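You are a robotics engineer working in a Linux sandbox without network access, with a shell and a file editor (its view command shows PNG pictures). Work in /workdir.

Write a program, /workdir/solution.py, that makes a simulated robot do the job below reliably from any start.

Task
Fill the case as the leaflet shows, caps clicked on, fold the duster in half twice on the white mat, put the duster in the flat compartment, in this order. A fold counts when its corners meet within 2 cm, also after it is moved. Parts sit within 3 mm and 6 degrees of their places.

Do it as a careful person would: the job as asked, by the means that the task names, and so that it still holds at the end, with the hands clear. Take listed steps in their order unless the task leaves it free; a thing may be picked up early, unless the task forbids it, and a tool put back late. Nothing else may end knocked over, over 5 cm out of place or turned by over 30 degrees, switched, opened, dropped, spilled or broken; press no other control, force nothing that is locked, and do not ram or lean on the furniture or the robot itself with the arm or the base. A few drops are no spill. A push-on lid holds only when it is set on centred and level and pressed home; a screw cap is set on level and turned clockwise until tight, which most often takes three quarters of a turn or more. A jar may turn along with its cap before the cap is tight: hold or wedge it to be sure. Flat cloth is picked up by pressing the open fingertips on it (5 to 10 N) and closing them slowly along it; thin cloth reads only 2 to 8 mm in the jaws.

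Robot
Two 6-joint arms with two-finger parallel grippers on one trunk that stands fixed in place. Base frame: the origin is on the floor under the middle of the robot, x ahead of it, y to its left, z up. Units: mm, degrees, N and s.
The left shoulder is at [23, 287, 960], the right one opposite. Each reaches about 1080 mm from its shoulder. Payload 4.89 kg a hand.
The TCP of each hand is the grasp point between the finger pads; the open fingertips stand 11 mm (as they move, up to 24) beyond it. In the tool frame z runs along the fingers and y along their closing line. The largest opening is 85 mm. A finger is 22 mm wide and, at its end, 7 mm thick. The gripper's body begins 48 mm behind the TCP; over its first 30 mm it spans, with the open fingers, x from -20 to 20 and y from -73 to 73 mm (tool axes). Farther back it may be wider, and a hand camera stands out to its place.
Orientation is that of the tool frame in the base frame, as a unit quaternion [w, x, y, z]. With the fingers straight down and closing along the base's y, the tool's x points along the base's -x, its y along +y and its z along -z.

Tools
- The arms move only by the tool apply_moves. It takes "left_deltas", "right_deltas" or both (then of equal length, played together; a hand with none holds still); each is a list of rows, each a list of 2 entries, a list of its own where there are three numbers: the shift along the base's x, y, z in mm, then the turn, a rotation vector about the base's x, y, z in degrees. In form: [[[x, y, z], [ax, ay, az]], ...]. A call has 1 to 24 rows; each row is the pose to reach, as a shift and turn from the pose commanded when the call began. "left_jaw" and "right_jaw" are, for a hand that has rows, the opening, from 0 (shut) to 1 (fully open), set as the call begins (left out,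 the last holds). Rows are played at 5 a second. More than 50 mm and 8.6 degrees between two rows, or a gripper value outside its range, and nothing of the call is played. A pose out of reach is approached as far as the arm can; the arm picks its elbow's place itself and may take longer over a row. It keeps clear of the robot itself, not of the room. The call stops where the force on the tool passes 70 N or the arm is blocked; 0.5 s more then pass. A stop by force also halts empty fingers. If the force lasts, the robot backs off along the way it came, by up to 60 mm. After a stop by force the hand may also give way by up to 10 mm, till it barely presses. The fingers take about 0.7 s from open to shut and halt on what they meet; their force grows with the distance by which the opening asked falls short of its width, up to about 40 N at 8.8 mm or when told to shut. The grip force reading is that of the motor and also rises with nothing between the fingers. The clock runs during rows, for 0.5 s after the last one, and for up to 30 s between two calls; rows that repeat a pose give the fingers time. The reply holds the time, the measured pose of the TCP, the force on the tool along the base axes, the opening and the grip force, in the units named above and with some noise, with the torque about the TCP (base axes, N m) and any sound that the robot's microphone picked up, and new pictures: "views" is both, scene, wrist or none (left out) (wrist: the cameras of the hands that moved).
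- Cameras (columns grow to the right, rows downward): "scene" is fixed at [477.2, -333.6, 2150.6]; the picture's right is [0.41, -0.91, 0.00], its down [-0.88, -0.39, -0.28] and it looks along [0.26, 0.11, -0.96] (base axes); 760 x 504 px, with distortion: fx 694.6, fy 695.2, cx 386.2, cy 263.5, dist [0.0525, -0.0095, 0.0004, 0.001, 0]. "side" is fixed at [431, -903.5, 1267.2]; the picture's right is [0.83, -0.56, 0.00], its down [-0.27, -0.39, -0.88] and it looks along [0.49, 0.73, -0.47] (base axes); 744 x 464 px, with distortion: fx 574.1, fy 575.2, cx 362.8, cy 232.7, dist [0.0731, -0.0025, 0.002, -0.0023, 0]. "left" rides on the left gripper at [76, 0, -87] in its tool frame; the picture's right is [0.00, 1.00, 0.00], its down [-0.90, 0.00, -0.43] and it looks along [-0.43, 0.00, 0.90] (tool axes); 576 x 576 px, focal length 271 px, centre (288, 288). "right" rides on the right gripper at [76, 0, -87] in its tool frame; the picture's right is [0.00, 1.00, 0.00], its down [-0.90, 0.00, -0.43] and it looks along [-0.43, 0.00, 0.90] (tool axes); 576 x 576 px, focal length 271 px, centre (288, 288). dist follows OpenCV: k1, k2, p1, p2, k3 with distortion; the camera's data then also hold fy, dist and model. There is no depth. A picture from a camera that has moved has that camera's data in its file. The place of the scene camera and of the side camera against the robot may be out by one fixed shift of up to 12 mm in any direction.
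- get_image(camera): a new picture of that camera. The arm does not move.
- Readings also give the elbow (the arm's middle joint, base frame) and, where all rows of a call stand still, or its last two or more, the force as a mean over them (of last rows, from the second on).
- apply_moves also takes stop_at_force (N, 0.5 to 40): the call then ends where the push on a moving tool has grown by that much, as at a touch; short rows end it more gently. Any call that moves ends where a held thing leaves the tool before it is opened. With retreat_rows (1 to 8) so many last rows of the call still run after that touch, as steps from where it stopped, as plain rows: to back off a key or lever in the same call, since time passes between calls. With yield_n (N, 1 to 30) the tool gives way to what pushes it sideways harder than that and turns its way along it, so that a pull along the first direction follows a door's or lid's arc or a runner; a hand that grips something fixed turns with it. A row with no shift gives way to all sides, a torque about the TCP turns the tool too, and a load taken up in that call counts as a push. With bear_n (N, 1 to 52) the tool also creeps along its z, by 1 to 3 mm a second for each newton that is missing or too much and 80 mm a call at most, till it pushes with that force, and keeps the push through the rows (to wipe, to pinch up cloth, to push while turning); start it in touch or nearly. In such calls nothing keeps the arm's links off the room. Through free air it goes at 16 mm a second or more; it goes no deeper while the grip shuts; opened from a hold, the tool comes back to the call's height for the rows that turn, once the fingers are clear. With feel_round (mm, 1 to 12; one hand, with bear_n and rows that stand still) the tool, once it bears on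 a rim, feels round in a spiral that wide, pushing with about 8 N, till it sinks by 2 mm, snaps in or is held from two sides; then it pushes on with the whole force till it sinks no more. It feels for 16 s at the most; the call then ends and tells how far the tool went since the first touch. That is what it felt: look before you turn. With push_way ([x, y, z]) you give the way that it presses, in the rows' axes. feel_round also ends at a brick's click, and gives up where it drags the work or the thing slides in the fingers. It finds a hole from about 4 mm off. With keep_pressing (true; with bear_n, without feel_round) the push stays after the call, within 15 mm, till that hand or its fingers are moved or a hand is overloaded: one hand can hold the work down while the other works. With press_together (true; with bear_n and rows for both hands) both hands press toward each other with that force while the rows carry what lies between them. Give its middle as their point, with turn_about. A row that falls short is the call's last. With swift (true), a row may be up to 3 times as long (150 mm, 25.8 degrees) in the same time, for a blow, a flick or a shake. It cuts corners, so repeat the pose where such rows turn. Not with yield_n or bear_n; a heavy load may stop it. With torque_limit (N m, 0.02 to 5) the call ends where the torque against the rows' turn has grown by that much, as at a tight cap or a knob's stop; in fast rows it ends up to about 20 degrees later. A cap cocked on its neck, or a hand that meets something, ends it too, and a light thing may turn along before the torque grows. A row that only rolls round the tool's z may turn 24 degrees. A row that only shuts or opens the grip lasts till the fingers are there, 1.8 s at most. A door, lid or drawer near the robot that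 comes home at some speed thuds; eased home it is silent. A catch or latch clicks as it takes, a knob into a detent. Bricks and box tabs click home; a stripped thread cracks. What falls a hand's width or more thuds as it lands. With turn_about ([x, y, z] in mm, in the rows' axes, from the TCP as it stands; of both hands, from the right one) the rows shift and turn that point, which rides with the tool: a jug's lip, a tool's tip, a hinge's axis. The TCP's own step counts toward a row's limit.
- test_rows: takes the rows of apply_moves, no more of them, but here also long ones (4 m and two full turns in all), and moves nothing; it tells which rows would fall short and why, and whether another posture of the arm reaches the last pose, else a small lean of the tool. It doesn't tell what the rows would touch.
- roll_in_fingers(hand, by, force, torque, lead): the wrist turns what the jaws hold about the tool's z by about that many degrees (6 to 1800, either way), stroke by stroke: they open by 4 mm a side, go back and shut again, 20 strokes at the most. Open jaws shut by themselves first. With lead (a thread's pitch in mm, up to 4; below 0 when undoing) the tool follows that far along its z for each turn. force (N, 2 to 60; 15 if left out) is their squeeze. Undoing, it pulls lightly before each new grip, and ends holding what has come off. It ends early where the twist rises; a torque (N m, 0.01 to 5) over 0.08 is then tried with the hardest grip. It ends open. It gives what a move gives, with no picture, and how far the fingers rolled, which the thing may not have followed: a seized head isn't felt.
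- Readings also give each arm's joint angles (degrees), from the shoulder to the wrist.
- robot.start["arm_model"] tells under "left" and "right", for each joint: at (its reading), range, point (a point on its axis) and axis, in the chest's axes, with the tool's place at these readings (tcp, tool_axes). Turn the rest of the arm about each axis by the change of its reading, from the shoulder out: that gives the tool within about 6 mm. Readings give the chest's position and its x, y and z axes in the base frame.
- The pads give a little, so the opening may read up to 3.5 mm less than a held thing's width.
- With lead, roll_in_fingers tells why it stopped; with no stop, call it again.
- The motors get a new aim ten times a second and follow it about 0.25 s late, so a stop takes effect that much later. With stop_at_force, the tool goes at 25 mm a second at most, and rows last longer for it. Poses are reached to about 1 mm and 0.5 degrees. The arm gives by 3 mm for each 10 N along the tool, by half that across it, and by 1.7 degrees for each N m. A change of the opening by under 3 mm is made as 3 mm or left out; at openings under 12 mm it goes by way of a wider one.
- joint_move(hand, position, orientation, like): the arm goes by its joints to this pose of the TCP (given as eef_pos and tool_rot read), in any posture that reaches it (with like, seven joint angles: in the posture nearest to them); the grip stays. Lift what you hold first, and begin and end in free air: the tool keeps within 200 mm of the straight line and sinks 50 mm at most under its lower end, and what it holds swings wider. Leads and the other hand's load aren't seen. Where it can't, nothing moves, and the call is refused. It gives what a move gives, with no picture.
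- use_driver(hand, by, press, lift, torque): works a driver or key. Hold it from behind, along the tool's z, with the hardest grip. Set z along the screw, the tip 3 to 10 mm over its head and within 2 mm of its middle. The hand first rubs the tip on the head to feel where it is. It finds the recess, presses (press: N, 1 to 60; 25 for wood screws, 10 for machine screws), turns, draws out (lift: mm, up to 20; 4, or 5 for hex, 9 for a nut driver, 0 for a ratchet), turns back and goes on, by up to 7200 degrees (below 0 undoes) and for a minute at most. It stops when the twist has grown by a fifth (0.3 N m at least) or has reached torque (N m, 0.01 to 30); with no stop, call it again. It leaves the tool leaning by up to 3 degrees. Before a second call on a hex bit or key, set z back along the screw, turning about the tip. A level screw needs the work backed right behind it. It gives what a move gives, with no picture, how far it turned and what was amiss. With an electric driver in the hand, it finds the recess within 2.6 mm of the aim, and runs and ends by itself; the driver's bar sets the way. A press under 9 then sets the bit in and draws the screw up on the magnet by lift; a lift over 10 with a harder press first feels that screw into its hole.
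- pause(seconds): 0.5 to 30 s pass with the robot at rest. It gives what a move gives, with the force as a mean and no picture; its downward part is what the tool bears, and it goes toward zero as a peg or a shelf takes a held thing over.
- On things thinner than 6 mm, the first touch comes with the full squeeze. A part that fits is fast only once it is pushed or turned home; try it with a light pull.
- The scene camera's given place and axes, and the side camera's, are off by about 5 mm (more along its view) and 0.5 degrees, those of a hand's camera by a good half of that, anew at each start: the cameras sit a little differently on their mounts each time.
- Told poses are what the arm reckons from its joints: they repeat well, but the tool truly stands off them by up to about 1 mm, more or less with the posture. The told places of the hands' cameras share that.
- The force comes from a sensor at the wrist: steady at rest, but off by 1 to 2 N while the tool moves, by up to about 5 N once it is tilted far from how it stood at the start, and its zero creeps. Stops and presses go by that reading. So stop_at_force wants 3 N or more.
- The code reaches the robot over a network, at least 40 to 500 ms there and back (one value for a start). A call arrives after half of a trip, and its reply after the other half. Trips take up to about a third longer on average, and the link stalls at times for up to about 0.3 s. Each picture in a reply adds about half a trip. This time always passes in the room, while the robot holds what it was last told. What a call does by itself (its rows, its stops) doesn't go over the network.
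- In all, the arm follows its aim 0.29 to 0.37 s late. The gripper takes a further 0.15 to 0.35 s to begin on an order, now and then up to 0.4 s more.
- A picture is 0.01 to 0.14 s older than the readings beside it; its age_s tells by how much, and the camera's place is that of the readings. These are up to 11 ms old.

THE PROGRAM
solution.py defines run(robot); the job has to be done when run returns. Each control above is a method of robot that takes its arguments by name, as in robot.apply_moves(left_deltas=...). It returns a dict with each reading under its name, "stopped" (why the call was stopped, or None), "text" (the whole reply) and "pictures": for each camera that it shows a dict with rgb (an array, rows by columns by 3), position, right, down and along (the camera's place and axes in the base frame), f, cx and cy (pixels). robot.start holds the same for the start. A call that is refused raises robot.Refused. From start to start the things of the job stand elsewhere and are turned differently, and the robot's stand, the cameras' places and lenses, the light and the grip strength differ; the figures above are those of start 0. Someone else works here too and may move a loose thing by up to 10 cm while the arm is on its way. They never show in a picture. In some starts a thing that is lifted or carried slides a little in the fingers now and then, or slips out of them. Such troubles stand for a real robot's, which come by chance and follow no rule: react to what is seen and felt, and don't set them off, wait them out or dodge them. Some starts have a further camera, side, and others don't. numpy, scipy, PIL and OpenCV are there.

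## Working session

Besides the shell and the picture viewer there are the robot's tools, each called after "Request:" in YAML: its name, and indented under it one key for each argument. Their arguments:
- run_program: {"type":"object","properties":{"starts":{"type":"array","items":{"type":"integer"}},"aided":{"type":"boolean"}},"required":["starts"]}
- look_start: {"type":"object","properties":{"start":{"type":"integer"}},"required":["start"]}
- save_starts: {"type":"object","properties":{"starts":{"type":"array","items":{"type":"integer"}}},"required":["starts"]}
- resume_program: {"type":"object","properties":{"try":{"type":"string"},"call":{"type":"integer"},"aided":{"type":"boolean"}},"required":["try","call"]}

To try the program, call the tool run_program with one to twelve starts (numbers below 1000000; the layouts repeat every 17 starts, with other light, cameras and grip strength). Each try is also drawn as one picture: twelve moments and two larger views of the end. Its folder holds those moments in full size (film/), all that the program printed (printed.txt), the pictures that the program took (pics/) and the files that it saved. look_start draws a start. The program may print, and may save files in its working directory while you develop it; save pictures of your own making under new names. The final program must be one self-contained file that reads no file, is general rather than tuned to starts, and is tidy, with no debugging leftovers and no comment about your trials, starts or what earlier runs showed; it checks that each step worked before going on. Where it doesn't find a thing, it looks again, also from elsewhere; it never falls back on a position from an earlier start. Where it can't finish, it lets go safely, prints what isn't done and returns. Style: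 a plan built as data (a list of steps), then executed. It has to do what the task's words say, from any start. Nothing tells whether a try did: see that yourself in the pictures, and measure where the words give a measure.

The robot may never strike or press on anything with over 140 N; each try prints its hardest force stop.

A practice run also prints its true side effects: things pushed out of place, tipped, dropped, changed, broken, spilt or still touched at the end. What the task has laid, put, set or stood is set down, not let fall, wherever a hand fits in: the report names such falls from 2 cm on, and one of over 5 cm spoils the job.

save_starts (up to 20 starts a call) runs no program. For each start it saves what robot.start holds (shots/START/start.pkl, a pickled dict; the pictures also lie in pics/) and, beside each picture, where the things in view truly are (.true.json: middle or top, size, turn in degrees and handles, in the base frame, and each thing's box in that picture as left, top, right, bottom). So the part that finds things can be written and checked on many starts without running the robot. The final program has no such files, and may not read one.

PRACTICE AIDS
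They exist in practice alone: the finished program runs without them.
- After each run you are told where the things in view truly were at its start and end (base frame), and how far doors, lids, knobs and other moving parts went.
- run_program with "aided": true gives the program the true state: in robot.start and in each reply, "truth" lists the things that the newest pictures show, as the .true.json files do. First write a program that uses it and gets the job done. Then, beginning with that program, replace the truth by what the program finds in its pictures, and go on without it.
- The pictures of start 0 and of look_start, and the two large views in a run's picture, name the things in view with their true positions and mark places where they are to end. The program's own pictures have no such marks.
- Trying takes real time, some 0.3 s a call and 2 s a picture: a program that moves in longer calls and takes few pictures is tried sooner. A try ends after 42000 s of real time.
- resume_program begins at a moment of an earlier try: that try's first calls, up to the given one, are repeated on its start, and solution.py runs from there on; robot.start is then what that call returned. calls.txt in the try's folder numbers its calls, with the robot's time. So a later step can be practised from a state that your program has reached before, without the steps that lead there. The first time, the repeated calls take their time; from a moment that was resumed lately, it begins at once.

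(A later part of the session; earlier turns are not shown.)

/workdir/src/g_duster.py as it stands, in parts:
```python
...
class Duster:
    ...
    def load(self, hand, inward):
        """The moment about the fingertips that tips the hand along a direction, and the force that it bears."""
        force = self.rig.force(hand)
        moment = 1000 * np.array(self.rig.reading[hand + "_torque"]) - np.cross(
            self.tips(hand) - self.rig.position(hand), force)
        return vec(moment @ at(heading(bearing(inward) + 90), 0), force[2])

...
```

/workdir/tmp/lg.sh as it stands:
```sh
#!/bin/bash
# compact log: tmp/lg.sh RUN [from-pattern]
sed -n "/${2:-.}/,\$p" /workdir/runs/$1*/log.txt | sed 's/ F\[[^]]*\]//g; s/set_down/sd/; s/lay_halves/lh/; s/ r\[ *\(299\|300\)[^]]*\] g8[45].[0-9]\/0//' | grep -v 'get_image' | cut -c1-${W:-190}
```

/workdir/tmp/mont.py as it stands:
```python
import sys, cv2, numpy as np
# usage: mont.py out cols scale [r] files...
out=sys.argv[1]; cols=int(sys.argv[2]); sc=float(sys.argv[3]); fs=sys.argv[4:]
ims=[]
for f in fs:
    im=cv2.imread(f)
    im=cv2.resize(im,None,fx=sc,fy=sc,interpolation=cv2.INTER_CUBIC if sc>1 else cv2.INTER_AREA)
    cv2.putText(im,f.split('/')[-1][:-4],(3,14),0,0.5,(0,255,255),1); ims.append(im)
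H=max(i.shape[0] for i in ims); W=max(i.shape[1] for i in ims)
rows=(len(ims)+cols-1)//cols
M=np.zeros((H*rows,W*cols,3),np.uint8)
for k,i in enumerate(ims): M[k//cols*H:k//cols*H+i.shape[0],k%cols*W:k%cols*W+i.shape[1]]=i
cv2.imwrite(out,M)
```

```bash
cd /workdir; C=9 S=0.33 python3 tmp/sum.py 056 | cut -c1-420 | head -70
```

```text
== 056_start10
 survey seat seat seat <<#52 #52 t=134 r=370 seat/bring  r[901.8 -97.6 796.9] F[-1  0  2] g36.6/36 >> seat seat <<#73 #73 t=169 r=453 aim/hover  r[ 685.3 -289.1  914.6] F[0 0 0] g0.0/32  S>> survey seat cap press cap cap <<#136 #136 t=289 r=788 aim/hover  r[ 838.9 -374.8  889.5] F[0 0 0] g0.0/28  >> cap press cap press locate_mat
spread [o197 0.19]
 pluck (True, 'L1.5/40')
   o209 len 291 end [ 36 -15 -288] bearing -40 true 1 [ 1 -2 -1]  catch (True, '', 'R1.5/40', [20, 0, 9])
   o223 len 349 end [ -25 40 -346] bearing -60 true 3 [-2 3 -4]  catch (True, 'tent', 'L1.5/40', [27, -3, 22])
NOTE level span 326 [[44, 1, -189], [30, -186, 0], [-25, -8, -171], [-24, 186, -6]]
lay_triangle unroll [o235 0.55] stroke [o242 0.79] stroke [o249 0.89] [271,246,244,270] gaps [3,5,26,9]  [[-1,-2,-1],[6,-1,1],[-61,-9,25],[6,-3,-1]] mis21.6
NOTE Could not spread the duster: it does not lie flat.
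spread [o251 0.89] [271,246,244,270] gaps [4,5,25,10]  [[-2,-2,-1],[6,-2,1],[-61,-9,25],[6,-3,-1]] mis21.8 L1.5/36(0.3 0)
 pluck (True, 'L1.5/36')
   o268 len 173 end [ 27 -29 -168] bearing 40 true 0 [9 2 3]  catch (True, '', 'R1.5/40', [6, -0, 1])
   o282 len 366 end [ -25 58 -361] bearing 25 true 2 [-3 2 -2]  catch (True, 'tent', 'L1.5/40', [19, 0, 3])
NOTE level span 343 [[17, -191, 0], [-40, 4, -174], [-43, 193, 0], [2, 3, -177]]
lay_triangle unroll [o294 0.51] stroke [o301 0.60] stroke <<#305 stops so far: 1, the hardest at 102 N | STOP 6 (left hand): the force >> [o308 0.51]
NOTE Could not spread the duster: it does not lie flat. put_back
NOTE Not done: spread the duster; fold the duster in half; fold it in half again; put it in the compartment
== 056_start3
 survey seat seat <<#30 #30 t=56 r=116 aim/hover  r[ 397.1 -493.2  917.3] F[0 0 0] g0.0/29  ST>> survey seat <<#54 #54 t=102 r=241 seat/bring  r[ 559.3 -194.7  796.2] F[ 0 -1  2] g36.4/>> seat seat seat cap cap cap cap cap locate_mat
spread [o169 0.24]
 pluck (True, 'L1.6/38')
   o184 len 293 end [ 37 -2 -291] bearing 60 true 1 [ 0 -2 -1]  catch (True, '', 'R1.6/38', [15, -1, -2])
   o198 len 318 end [ -17 39 -315] bearing -70 true 3 [ 14 16 -31]  catch (True, 'tent', 'L1.6/39', [42, -1, -11])
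   o212 len 330 end [ -11 -76 -321] bearing -20 true 1 [ 1 -1 -1]  catch (True, 'tent', 'R1.6/39', [16, -1, 1])
NOTE level span 305 [[6, 18, -171], [16, -180, 1], [-80, 4, -168], [-46, 195, -14]]
lay_triangle unroll [o224 0.56] stroke <<#228 stops so far: 1, the hardest at 106 N | STOP 2 (left hand): the force >> [o231 0.56]
NOTE Could not spread the duster: it does not lie flat.
spread [o233 0.56] L1.6/39(-0.2 0)
 pluck (True, 'L1.6/39')
   o250 len 278 end [ -20 -59 -271] bearing -45 true 0 [ 2 -1 -1]  catch (True, '', 'R1.6/39', [17, -0, 4])
   o264 len 317 end [ -20 15 -316] bearing -85 true 2 [-30 43 6]  catch (True, '', 'L1.6/39', [-4, 4, -37])
   o278 len 319 end [ 8 10 -318] bearing -50 true 0 [ 2 -1 -1]  catch (True, '', 'R1.6/39', [21, -0, 6])
   o292 len 274 end [ -7 42 -271] bearing 75 true 1 [ -1 -73 40]  catch (True, 'tent', 'L1.9/39', [-26, -58, 16])
   o306 len 274 end [ -11 -64 -266] bearing -50 true 0 [ 2 -1 -2]  catch (True, 'tent', 'R1.6/14', [20, -1, 7])
   o320 len 357 end [ -17 14 -356] bearing -45 true 2 [-5 0 -3]  catch (True, '', 'L1.6/38', [19, 0, -1])
NOTE level span 334 [[26, -192, 1], [-8, -7, -174], [-46, 188, 0], [-9, 28, -153]]
lay_triangle unroll [o332 0.38]
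NOTE Could not spread the duster: it does not lie flat. put_back
NOTE Not done: spread the duster; fold the duster in half; fold it in half again; put it in the compartment
== 056_start8
 survey seat seat <<#36 #36 t=61 r=139 seat/bring  r[902.3 -27.1 805.4] F[0 0 1] g25.5/43  the>> seat seat <<#60 #60 t=99 r=240 aim/hover  r[ 863.3 -235.   914.9] F[0 0 0] g0.0/33  he>> survey seat seat cap cap <<#121 #121 t=212 r=527 cap/bring  r[894.5 -87.  837.8] F[0 0 3] g45.2/43  th>> press cap cap press cap <<#172 #172 t=316 r=880 cap/bring  r[845.9  44.1 823.7] F[0 0 1] g38.0/42  th>> press locate_mat
spread [o193 0.18]
 pluck (True, 'L1.5/43')
   o208 len 277 end [ 30 -3 -276] bearing -60 true 1 [10 -0 -2]  catch (True, '', 'R2/43', [20, 0, 5])
   o222 len 274 end [ -37 44 -268] bearing 85 true 2 [-13 -72 42]  catch (True, 'tent', 'L2.5/15', [19, -19, 53])
   o236 len 276 end [ -0 -38 -273] bearing -80 true 1 [-11 -5 -4]  catch (True, 'tent', 'R1.5/43', [-9, 1, -5])
   o250 len 281 end [ -31 20 -278] bearing 55 true 3 [-19 -3 -1]  catch (True, 'tent', 'L1.5/42', [3, -0, -18])
   o264 len 340 end [ -6 35 -338] bearing 75 true 1 [-1 1 -2]  catch (True, '', 'R1.5/42', [19, 0, 0])
   o279 len 355 end [ 4 52 -351] bearing 0 true 3 [-4 1 -2]  catch (True, 'tent', 'L1.5/43', [16, -1, -2])
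NOTE level span 330 [[-29, 1, -175], [24, -190, -1], [11, 8, -175], [-48, 186, 0]]
lay_triangle unroll [o292 0.54] stroke [o299 0.79] stroke [o306 0.91] [256,257,270,272] gaps [6,44,6,4]  [[-95,1,3],[6,-1,1],[1,1,0],[9,-1,-1]] mis10.1
halve <<#315 STOP 2 (right hand): the held thing left the tool>> <<#317 STOP 3 (right hand): the held thing left the tool>> L2.0/42(-0.1 0) R1.5/43(0.6 12) lay_halves lay_halves [o330 0.49] [142,259,128,266] gaps [1,5,0,1] [5,31,257,259,261,264] [[7,4,1],[-5,0,10],[-34,8,4],[4,0,1]] mis9.9
quarter <<#339 STOP 4 (left hand): the held thing left the tool>> take_end lean 0 L0.0/35 [o343 0.49] [140,263,130,264] gaps [1,3,1,3] [4,27,261,262,265,266] [[5,4,1],[-5,3,17],[-31,9,12],[3,0,1]] mis8.2 take_end lean 0 L2.5/43 [o359 0.25] [138,135,132,136] gaps [2,2,5,1] [5,14,18,20,26,27] [[3,-8,2],[-2,5,5],[-13,0,21],[1,-12,1]] mis4.5
stow <<#368 STOP 2 (left hand): the held thing left the tool>> take_fold True D23 L2.8/43 [o376 0.25] [136,136,132,135] gaps [1,2,1,1] [3,6,7,12,15,15] [[3,-4,5],[2,1,8],[-2,-2,19],[0,-5,4]] mis2.8 put_back
NOTE Done.
```

View /workdir/tmp/m.png

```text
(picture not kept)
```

```bash
cd /workdir; grep -E '^#(22[4-9]|230) ' runs/056_start3/log.txt | cut -c1-420; echo; grep -E '^#(29[4-9]|30[0-7]) ' runs/056_start10/log.txt | cut -c1-420; echo; grep -E '^#(13[3-8]) ' runs/050_start14/log.txt | cut -c1-330; grep -h 'stops so far' runs/0[345]*/log.txt | cut -c1-60,200-420 | head
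```

```text
#224 t=432 r=2134 unroll/look get_image [[280,95,743],[472,-91,755],[332,110,743],[478,281,741]] 0.57 z776 
#225 t=435 r=2140 unroll/stroke  l[397.7 105.4 796.7] F[-1  0  1] g0.0/30 [[280,95,743],[472,-91,755],[332,110,743],[478,281,741]] 0.57 z776 
#226 t=437 r=2145 unroll/stroke  l[398.9 104.7 769.9] F[-1  0  0] g0.0/30 [[280,95,743],[472,-91,755],[332,110,743],[478,281,741]] 0.57 z776 
#227 t=438 r=2155 stroke/bear  l[398.  106.5 768. ] F[-1  1  2] g0.0/30 [[280,95,743],[472,-91,754],[332,110,743],[478,281,741]] 0.57 z776 
#228 t=439 r=2164 stroke/bear  l[401.3 105.5 767.5] F[ 0 -1  1] g0.0/30 [[280,95,743],[472,-92,754],[333,110,744],[478,281,741]] 0.57 z775 stops so far: 1, the hardest at 106 N | STOP 2 (left hand): the force on the tool passed its limit at 106 N (the readings are from after the stop)
#229 t=441 r=2172 unroll/stroke  l[400.7 105.9 837. ] F[0 0 0] g0.0/31 [[280,95,743],[472,-92,754],[333,110,744],[478,281,741]] 0.57 z775 stops so far: 1, the hardest at 106 N
#230 t=444 r=2178 unroll/look  l[ 465.7   78.9 1082.1] F[-1  0  0] g85.2/0 r[ 300.1 -680.1 1080. ] F[0 0 0] g85.2/0 [[280,95,743],[472,-92,754],[333,110,744],[478,281,741]] 0.57 z775 stops so far: 1, the hardest at 106 N

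#294 t=598 r=2888 unroll/look get_image [[748,-10,758],[583,199,745],[758,379,744],[564,185,743]] 0.52 z765 
#295 t=601 r=2892 unroll/stroke  l[655.8 206.4 796.2] F[2 0 0] g0.0/33 [[748,-10,758],[583,199,745],[758,379,744],[564,185,743]] 0.52 z765 
#296 t=602 r=2894 unroll/stroke  l[654.2 206.3 770.6] F[1 1 1] g0.0/32 [[748,-10,758],[583,199,745],[758,379,744],[564,185,743]] 0.52 z765 
#297 t=604 r=2901 stroke/bear  l[655.1 206.3 768. ] F[1 1 2] g0.0/33 [[748,-10,758],[583,199,745],[758,379,744],[564,185,743]] 0.52 z765 
#298 t=607 r=2915 stroke/bear  l[780.4 196.8 768. ] F[0 1 4] g0.0/32 [[710,4,749],[710,200,744],[755,377,753],[565,185,743]] 0.60 z776 
#299 t=608 r=2922 unroll/stroke  l[780.3 197.  836.9] F[1 1 0] g0.0/32 [[710,4,749],[713,187,745],[757,378,749],[565,185,743]] 0.61 z769 
#300 t=610 r=2927 unroll/look  l[ 765.5  179.6 1082.3] F[1 1 0] g85.1/0 r[ 299.7 -679.5 1080.2] F[0 0 0] g85.1/0 [[710,4,749],[713,187,745],[757,378,749],[565,185,743]] 0.61 z769 
#301 t=610 r=2928 unroll/look get_image [[710,4,749],[713,187,745],[757,378,749],[565,185,743]] 0.61 z769 
#302 t=613 r=2932 unroll/stroke  l[705.6 217.  796.7] F[1 0 1] g0.0/28 [[710,4,749],[713,187,745],[757,378,749],[565,185,743]] 0.61 z769 
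#303 t=615 r=2935 unroll/stroke  l[705.7 217.2 770.1] F[1 1 0] g0.0/29 [[710,4,749],[713,187,745],[757,378,749],[565,185,743]] 0.61 z769 
#304 t=616 r=2942 stroke/bear  l[705.4 216.9 767.4] F[-1  1  7] g0.0/28 [[710,4,749],[713,187,745],[757,378,749],[565,185,743]] 0.61 z769 
#305 t=618 r=2953 stroke/bear  l[759.7 206.  767.5] F[0 1 2] g0.0/29 [[706,11,755],[749,181,768],[750,366,747],[613,216,743]] 0.52 z771 stops so far: 1, the hardest at 102 N | STOP 6 (left hand): the force on the tool passed its limit at 102 N (the readings are from after the stop)
#306 t=619 r=2961 unroll/stroke  l[759.5 206.2 837.4] F[2 1 0] g0.0/29 [[706,10,755],[749,177,774],[751,367,741],[616,218,743]] 0.52 z775 stops so far: 1, the hardest at 102 N
#307 t=622 r=2966 unroll/look  l[ 766.   180.5 1083.5] F[2 0 0] g84.7/0 r[ 299.8 -679.5 1080.2] F[0 0 0] g85.1/0 [[706,10,755],[749,177,774],[751,367,741],[616,218,743]] 0.52 z775 stops so far: 1, the hardest at 102 N

#133 t=279 r=2329 unroll/look get_image [[638,375,743],[829,185,759],[730,282,744],[811,535,768]] 0.45 z775 
#134 t=281 r=2334 unroll/stroke  l[691.3 344.8 796.9] F[0 0 1] g0.0/29 [[638,375,743],[829,185,759],[730,282,744],[811,535,768]] 0.45 z775 
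#135 t=283 r=2338 unroll/stroke  l[691.7 345.1 769.4] F[0 1 1] g0.0/30 [[638,375,743],[829,185,759],[730,282,744],[811,535,768]] 0.45 z775 
#136 t=284 r=2345 stroke/bear  l[691.9 345.1 767.2] F[1 0 2] g0.0/30 [[638,375,743],[829,185,759],[730,282,744],[811,535,768]] 0.45 z775 
#137 t=286 r=2354 stroke/bear  l[730.  344.4 767.1] F[1 0 2] g0.0/30 [[641,370,743],[829,185,759],[730,282,744],[812,535,768]] 0.44 z775 stops so far: 1, the hardest at 84 N | STOP 5 (left hand): the force on the tool passed its limit at 84 N (the readings are from after the stop)
#138 t=287 r=2359 unroll/stroke  l[729.6 344.6 836.8] F[ 0  0 -1] g0.0/29 [[641,370,743],[829,185,759],[730,282,744],[812,535,768]] 0.44 z775 stops so far: 1, the hardest at 84 N
#119 t=242 r=1682 pinch/bear  l[402.6 123.7 767.6] F[0 1 2] orce on the tool passed its limit at 85 N (the readings are from after the stop)
#120 t=244 r=1695 pinch/bear  l[403.7 123.9 768.3] F[1 0 2] orce on the tool passed its limit at 91 N (the readings are from after the stop)
#121 t=250 r=1728 trail/carry  l[ 300.9  -79.1 1135. ] F[0 0
#122 t=254 r=1750 trail/carry  l[523.7 143.3 795.9] F[0 0 0]
#123 t=258 r=1768 open_by_corner/look_aside  r[406.4  35.  9
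#125 t=260 r=1779 pinch/set_down  r[383.3 -12.  801.8] F[0 0
#126 t=262 r=1787 pinch/set_down  r[382.4 -12.3 766.8] F[0 1
#127 t=264 r=1796 set_down/bear  r[382.9 -11.6 762.4] F[-3 -
#128 t=265 r=1806 pinch/bear  r[383.  -10.9 765.6] F[ 0  2 1
#129 t=266 r=1815 pinch/bear  r[383.1 -12.4 767. ] F[ 1  1 1
```

```bash
cd /workdir && W=230 tmp/lg.sh 056_start8 '===== halve' | head -64 | cut -d' ' -f1,4-
```

```text
=====
#307 halve/follow_case  l[820.3 -13.4 922.8] g84.8/0 [[890,330,745],[813,144,743],[618,340,742],[825,521,741]] 0.90 z771 
 follow_case (array([776.8,  -6.5]), -7.6)
#309 pinch/sd  l[858.1 224.4 887.7] g44.5/0 r[ 541.4 -153.9  956.7] g44.5/0 [[890,330,745],[813,144,743],[618,340,742],[825,521,741]] 0.90 z771 
#310 pinch/sd  l[887.  411.5 804.4] g44.5/0 r[730.8 260.3 805.7] g44.5/0 [[890,330,745],[813,144,743],[618,340,742],[825,521,741]] 0.90 z771 
#311 pinch/sd  l[886.4 411.3 768.9] g44.5/0 r[730.8 259.8 770.7] g44.5/0 [[890,330,745],[813,144,743],[618,340,742],[825,521,741]] 0.90 z771 
#312 sd/bear  l[886.7 410.8 764.7] g45.2/3 r[730.9 259.9 768.2] g44.8/2 [[890,333,744],[813,144,743],[618,340,742],[825,521,741]] 0.90 z770 
#313 sd/bear  l[886.6 411.  764.8] g44.8/1 r[730.8 259.9 768.2] g44.8/2 [[890,333,744],[813,144,743],[618,340,742],[825,521,741]] 0.90 z770 
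#314 pinch/bear  l[886.5 411.6 765.9] g33.2/5 r[728.5 263.3 769.2] g32.8/4 [[892,342,743],[808,144,743],[618,340,742],[827,520,741]] 0.91 z768 
#315 pinch/bear  l[887.5 411.3 767.1] g20.5/0 r[730.1 261.7 770.4] g20.8/1 [[912,324,784],[803,145,743],[624,332,743],[830,515,741]] 0.89 z784 STOP 2 (right hand): the held thing left the tool
#316 pinch/bear  l[887.6 411.5 767.2] g11.2/3 r[729.  262.3 770.4] g11.2/2 [[993,333,741],[796,147,743],[626,329,743],[829,514,741]] 0.92 z758 
#317 pinch/bear  l[887.1 411.1 767.1] g2.0/28 r[730.7 259.6 770.5] g4.0/0 [[990,339,741],[793,150,743],[627,325,743],[827,514,741]] 0.90 z764 STOP 3 (right hand): the held thing left the tool
#318 pinch/bear  l[887.  411.3 767. ] g2.0/42 r[730.  260.3 770.3] g1.5/43 [[990,339,741],[793,150,743],[627,325,743],[827,514,741]] 0.90 z764 
 pinch (True, 'L2.0/42(rise -0.1 lean 0) R1.5/43(rise 0.6 lean 12)')
===== 221.0626228579872, 0]
#319 lh/carry  l[887.1 411.5 927. ] g2.0/42 r[728.  256.9 925. ] g1.5/43 [[907,418,778],[746,229,778],[709,259,777],[902,427,781]] 0.11 z917 
#320 lh/carry  l[820.8 375.1 931.7] g2.0/42 r[814.4 149.3 929.9] g1.5/43 [[837,392,783],[831,127,780],[823,130,780],[831,395,786]] 0.07 z920 
#321 lh/carry  l[827.8 375.9 900.1] g2.0/42 r[821.9 150.2 898.6] g1.5/43 [[842,393,752],[844,128,749],[836,131,749],[829,397,754]] 0.08 z889 
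#322 lh/carry  l[671.6 386.  771.8] g2.0/42 r[671.4 164.2 772.4] g1.5/43 [[797,404,743],[795,132,745],[793,131,745],[794,404,743]] 0.47 z763 
===== 220.0626228579872, 22.0]
#323 lh/carry  l[671.3 385.7 931. ] g2.0/42 r[671.3 163.7 930.6] g1.5/43 [[689,404,782],[680,134,782],[680,133,785],[674,405,784]] 0.09 z920 
#324 lh/carry  l[833.5 301.  932. ] g2.0/42 r[800.7  80.4 952.6] g1.5/43 [[839,310,783],[806,42,805],[804,45,805],[836,310,784]] 0.07 z940 
#325 lh/carry  l[840.3 299.1 898.6] g2.0/42 r[808.2  79.8 922.4] g1.5/43 [[848,306,750],[821,39,776],[809,44,775],[845,307,751]] 0.08 z910 
#326 lh/carry  l[685.5 329.7 771.9] g2.0/41 r[656.7 111.5 793.9] g1.5/43 [[812,330,743],[774,70,751],[746,78,746],[809,327,743]] 0.47 z785 
#327 halve/let_go  l[685.6 329.5 771.9] g24.0/0 r[656.7 111.5 793.9] g23.5/0 [[812,331,743],[775,70,751],[746,77,747],[809,327,743]] 0.49 z773 
#328 halve/let_go  l[685.7 329.6 831.9] g24.0/0 r[656.5 111.2 853.1] g23.5/0 [[812,331,743],[775,70,752],[746,78,746],[809,327,743]] 0.49 z769 
#329 check_halves/look  l[759.1 166.6 954.2] g85.2/0 [[812,331,743],[775,70,752],[746,78,746],[809,327,743]] 0.49 z769 
OUTLINE 0.488 whole True ear 17 
 sides [142, 259, 128, 266] gaps [1, 5, 0, 1] TRUE d [5, 31, 257, 259, 261, 264] [[7,4,1],[-5,0,10],[-34,8,4],[4,0,1]]
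 misfit 9.9
=====
#331 take_end/follow_case  l[818.4 -10.3 922.9] g85.2/0 [[812,331,743],[775,70,752],[746,78,746],[809,327,743]] 0.49 z769 
 follow_case (array([776.8,  -6.5]), -7.6)
#333 quarter/take_end  l[713.8  72.7 812.9] g44.5/0 [[812,331,743],[775,70,752],[746,78,746],[809,327,743]] 0.49 z769 
#334 quarter/take_end  l[713.   73.2 782.7] g44.5/0 [[812,331,743],[775,70,752],[746,78,746],[809,327,743]] 0.49 z769 
#335 quarter/take_end  l[716.1  92.9 795.8] g44.5/0 [[811,330,743],[762,70,773],[744,74,755],[809,327,743]] 0.49 z782 
#336 quarter/take_end  l[715.1  87.6 792.7] g30.5/0 [[812,330,743],[762,71,774],[745,75,753],[809,327,743]] 0.49 z782 
#337 quarter/take_end  l[714.5  82.1 788.3] g16.5/0 [[812,330,743],[762,71,774],[745,74,753],[809,327,743]] 0.49 z783 
#338 quarter/take_end  l[714.3  78.2 783.3] g4.8/0 [[811,330,743],[763,70,771],[744,75,752],[809,327,743]] 0.49 z779 
#339 quarter/take_end  l[713.5  76.  782.2] g0.0/35 [[812,331,743],[770,71,764],[746,74,754],[809,327,743]] 0.49 z773 STOP 4 (left hand): the held thing left the tool
 take_end lean 0 L0.0/35
#340 quarter/let_go  l[713.6  76.  782.2] g30.0/0 [[811,331,743],[766,71,759],[747,75,752],[809,327,743]] 0.49 z785 
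#341 quarter/let_go  l[713.8  75.8 842.8] g30.0/0 [[811,331,743],[772,68,759],[746,74,754],[809,327,743]] 0.49 z769 
#342 check_halves/look  l[758.6 167.6 953.1] g85.2/0 [[811,331,743],[772,68,759],[746,74,754],[809,327,743]] 0.49 z769 
OUTLINE 0.489 whole True ear 17 
 sides [140, 263, 130, 264] gaps [1, 3, 1, 3] TRUE d [4, 27, 261, 262, 265, 266] [[5,4,1],[-5,3,17],[-31,9,12],[3,0,1]]
 misfit 8.2
#344 take_end/follow_case  l[818.5 -11.7 923.2] g85.2/0 [[811,331,743],[772,68,759],[746,74,754],[809,327,743]] 0.49 z769 
 follow_case (array([777. ,  -6.5]), -7.6)
#346 quarter/take_end  l[712.5  71.8 812.5] g44.5/0 [[811,331,743],[772,68,759],[746,74,754],[809,327,743]] 0.49 z769 
#347 quarter/take_end  l[711.3  71.2 783.6] g44.5/0 [[811,331,743],[772,68,759],[746,74,754],[809,327,743]] 0.49 z769 
#348 quarter/take_end  l[715.4  93.7 795.8] g44.5/0 [[811,330,743],[766,68,766],[743,72,763],[809,327,743]] 0.49 z778 
#349 quarter/take_end  l[714.1  87.2 792.4] g30.5/0 [[811,330,743],[766,68,766],[742,72,764],[809,327,743]] 0.48 z780 
#350 quarter/take_end  l[713.2  82.4 787.6] g16.5/0 [[811,330,743],[766,68,766],[742,73,764],[809,327,743]] 0.48 z779 
#351 quarter/take_end  l[713.   77.9 784. ] g4.8/0 [[811,331,743],[765,65,766],[743,78,754],[809,327,743]] 0.49 z778 
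#352 quarter/take_end  l[713.   77.4 784.8] g2.5/43 [[811,331,743],[764,65,769],[744,82,753],[809,327,743]] 0.48 z780 
 take_end lean 0 L2.5/43
#353 quarter/carry  l[749.1 346.1 767.7] g2.0/43 [[811,332,744],[803,342,759],[774,312,762],[809,327,743]] 0.25 z786 
#354 quarter  l[747.6 339.1 774.2] g20.0/0 [[811,331,744],[804,342,755],[786,326,769],[809,327,743]] 0.25 z775 
#355 quarter  l[753.3 375.  782.9] g20.0/0 [[811,331,744],[806,344,747],[795,339,763],[809,327,743]] 0.26 z763 
#356 quarter/let_go  l[753.3 374.9 782.9] g24.0/0 [[811,331,744],[806,344,747],[795,339,763],[809,327,743]] 0.26 z763 
#357 quarter/let_go  l[753.4 374.6 842.5] g24.0/0 [[811,331,744],[806,344,747],[795,339,763],[809,327,743]] 0.26 z763 
#358 check_quarters/look  l[782.7 278.5 893.9] g85.2/0 [[811,331,744],[806,344,747],[795,339,763],[809,327,743]] 0.26 z763 
OUTLINE 0.251 whole True ear 16 
```

```bash
cd /workdir && cat tmp/edge.py | head -20; python3 - <<'E'
import pickle,cv2,numpy as np
ims=[]
for r,n in (('056_start10',242),('056_start10',249),('056_start10',294),('056_start10',301),('053_start1',74),('053_start1',81),('056_start8',292),('056_start3',224)):
    d=pickle.load(open('runs/%s/o%03d.pkl'%(r,n),'rb')); im=d['rgb'].astype(np.float32)
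    m=(im[...,2]-im[...,1]>15)&(im[...,0]>im[...,1]); g=im.mean(2); lo,hi=np.percentile(g[m],[0.5,99.7])
    im=np.clip((g-lo)/(hi-lo)*220+10,0,255).astype(np.uint8); im=np.ascontiguousarray(im.T[::-1,::-1]); ys,xs=np.nonzero(m.T[::-1,::-1]); cx,cy=int(np.median(xs)),int(np.median(ys))
    im=cv2.copyMakeBorder(im,200,200,200,200,0)[cy+10:cy+400,cx-15:cx+415].copy(); cv2.putText(im,'%s %d'%(r,n),(5,20),0,0.6,0,2); ims.append(im)
cv2.imwrite('tmp/m.png',np.vstack([np.hstack(ims[:4]),np.hstack(ims[4:])]))
E
```

```text
import pickle,numpy as np,cv2,sys
ims=[];es=[]
for f in sys.argv[1:]:
    d=pickle.load(open('/workdir/runs/'+f+'.pkl','rb')); rgb=d['rgb'].astype(np.float32); C=d['true']
    c=((C[:,:2].mean(0)-d['origin'])).astype(int); c=np.clip(c,220,460)
    g=np.log(rgb.sum(2)+10); g1=cv2.GaussianBlur(g,(0,0),1.2); e=np.hypot(cv2.Sobel(g1,-1,1,0),cv2.Sobel(g1,-1,0,1))/8
    cut=lambda im: np.ascontiguousarray(im[c[1]-220:c[1]+220,c[0]-220:c[0]+220].transpose(1,0,2)[::-1,::-1])
    ims.append(cut(np.clip(rgb[:,:,::-1]*(330/np.percentile(rgb,97)),0,255).astype(np.uint8)))
    es.append(cut(np.repeat(np.clip(e*255/0.02,0,255).astype(np.uint8)[...,None],3,2)))
n=4
rows=[]
for k in range(0,len(ims),n): rows+=[np.hstack(ims[k:k+n]),np.hstack(es[k:k+n])]
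cv2.imwrite('/workdir/tmp/m.png',np.vstack(rows))
```

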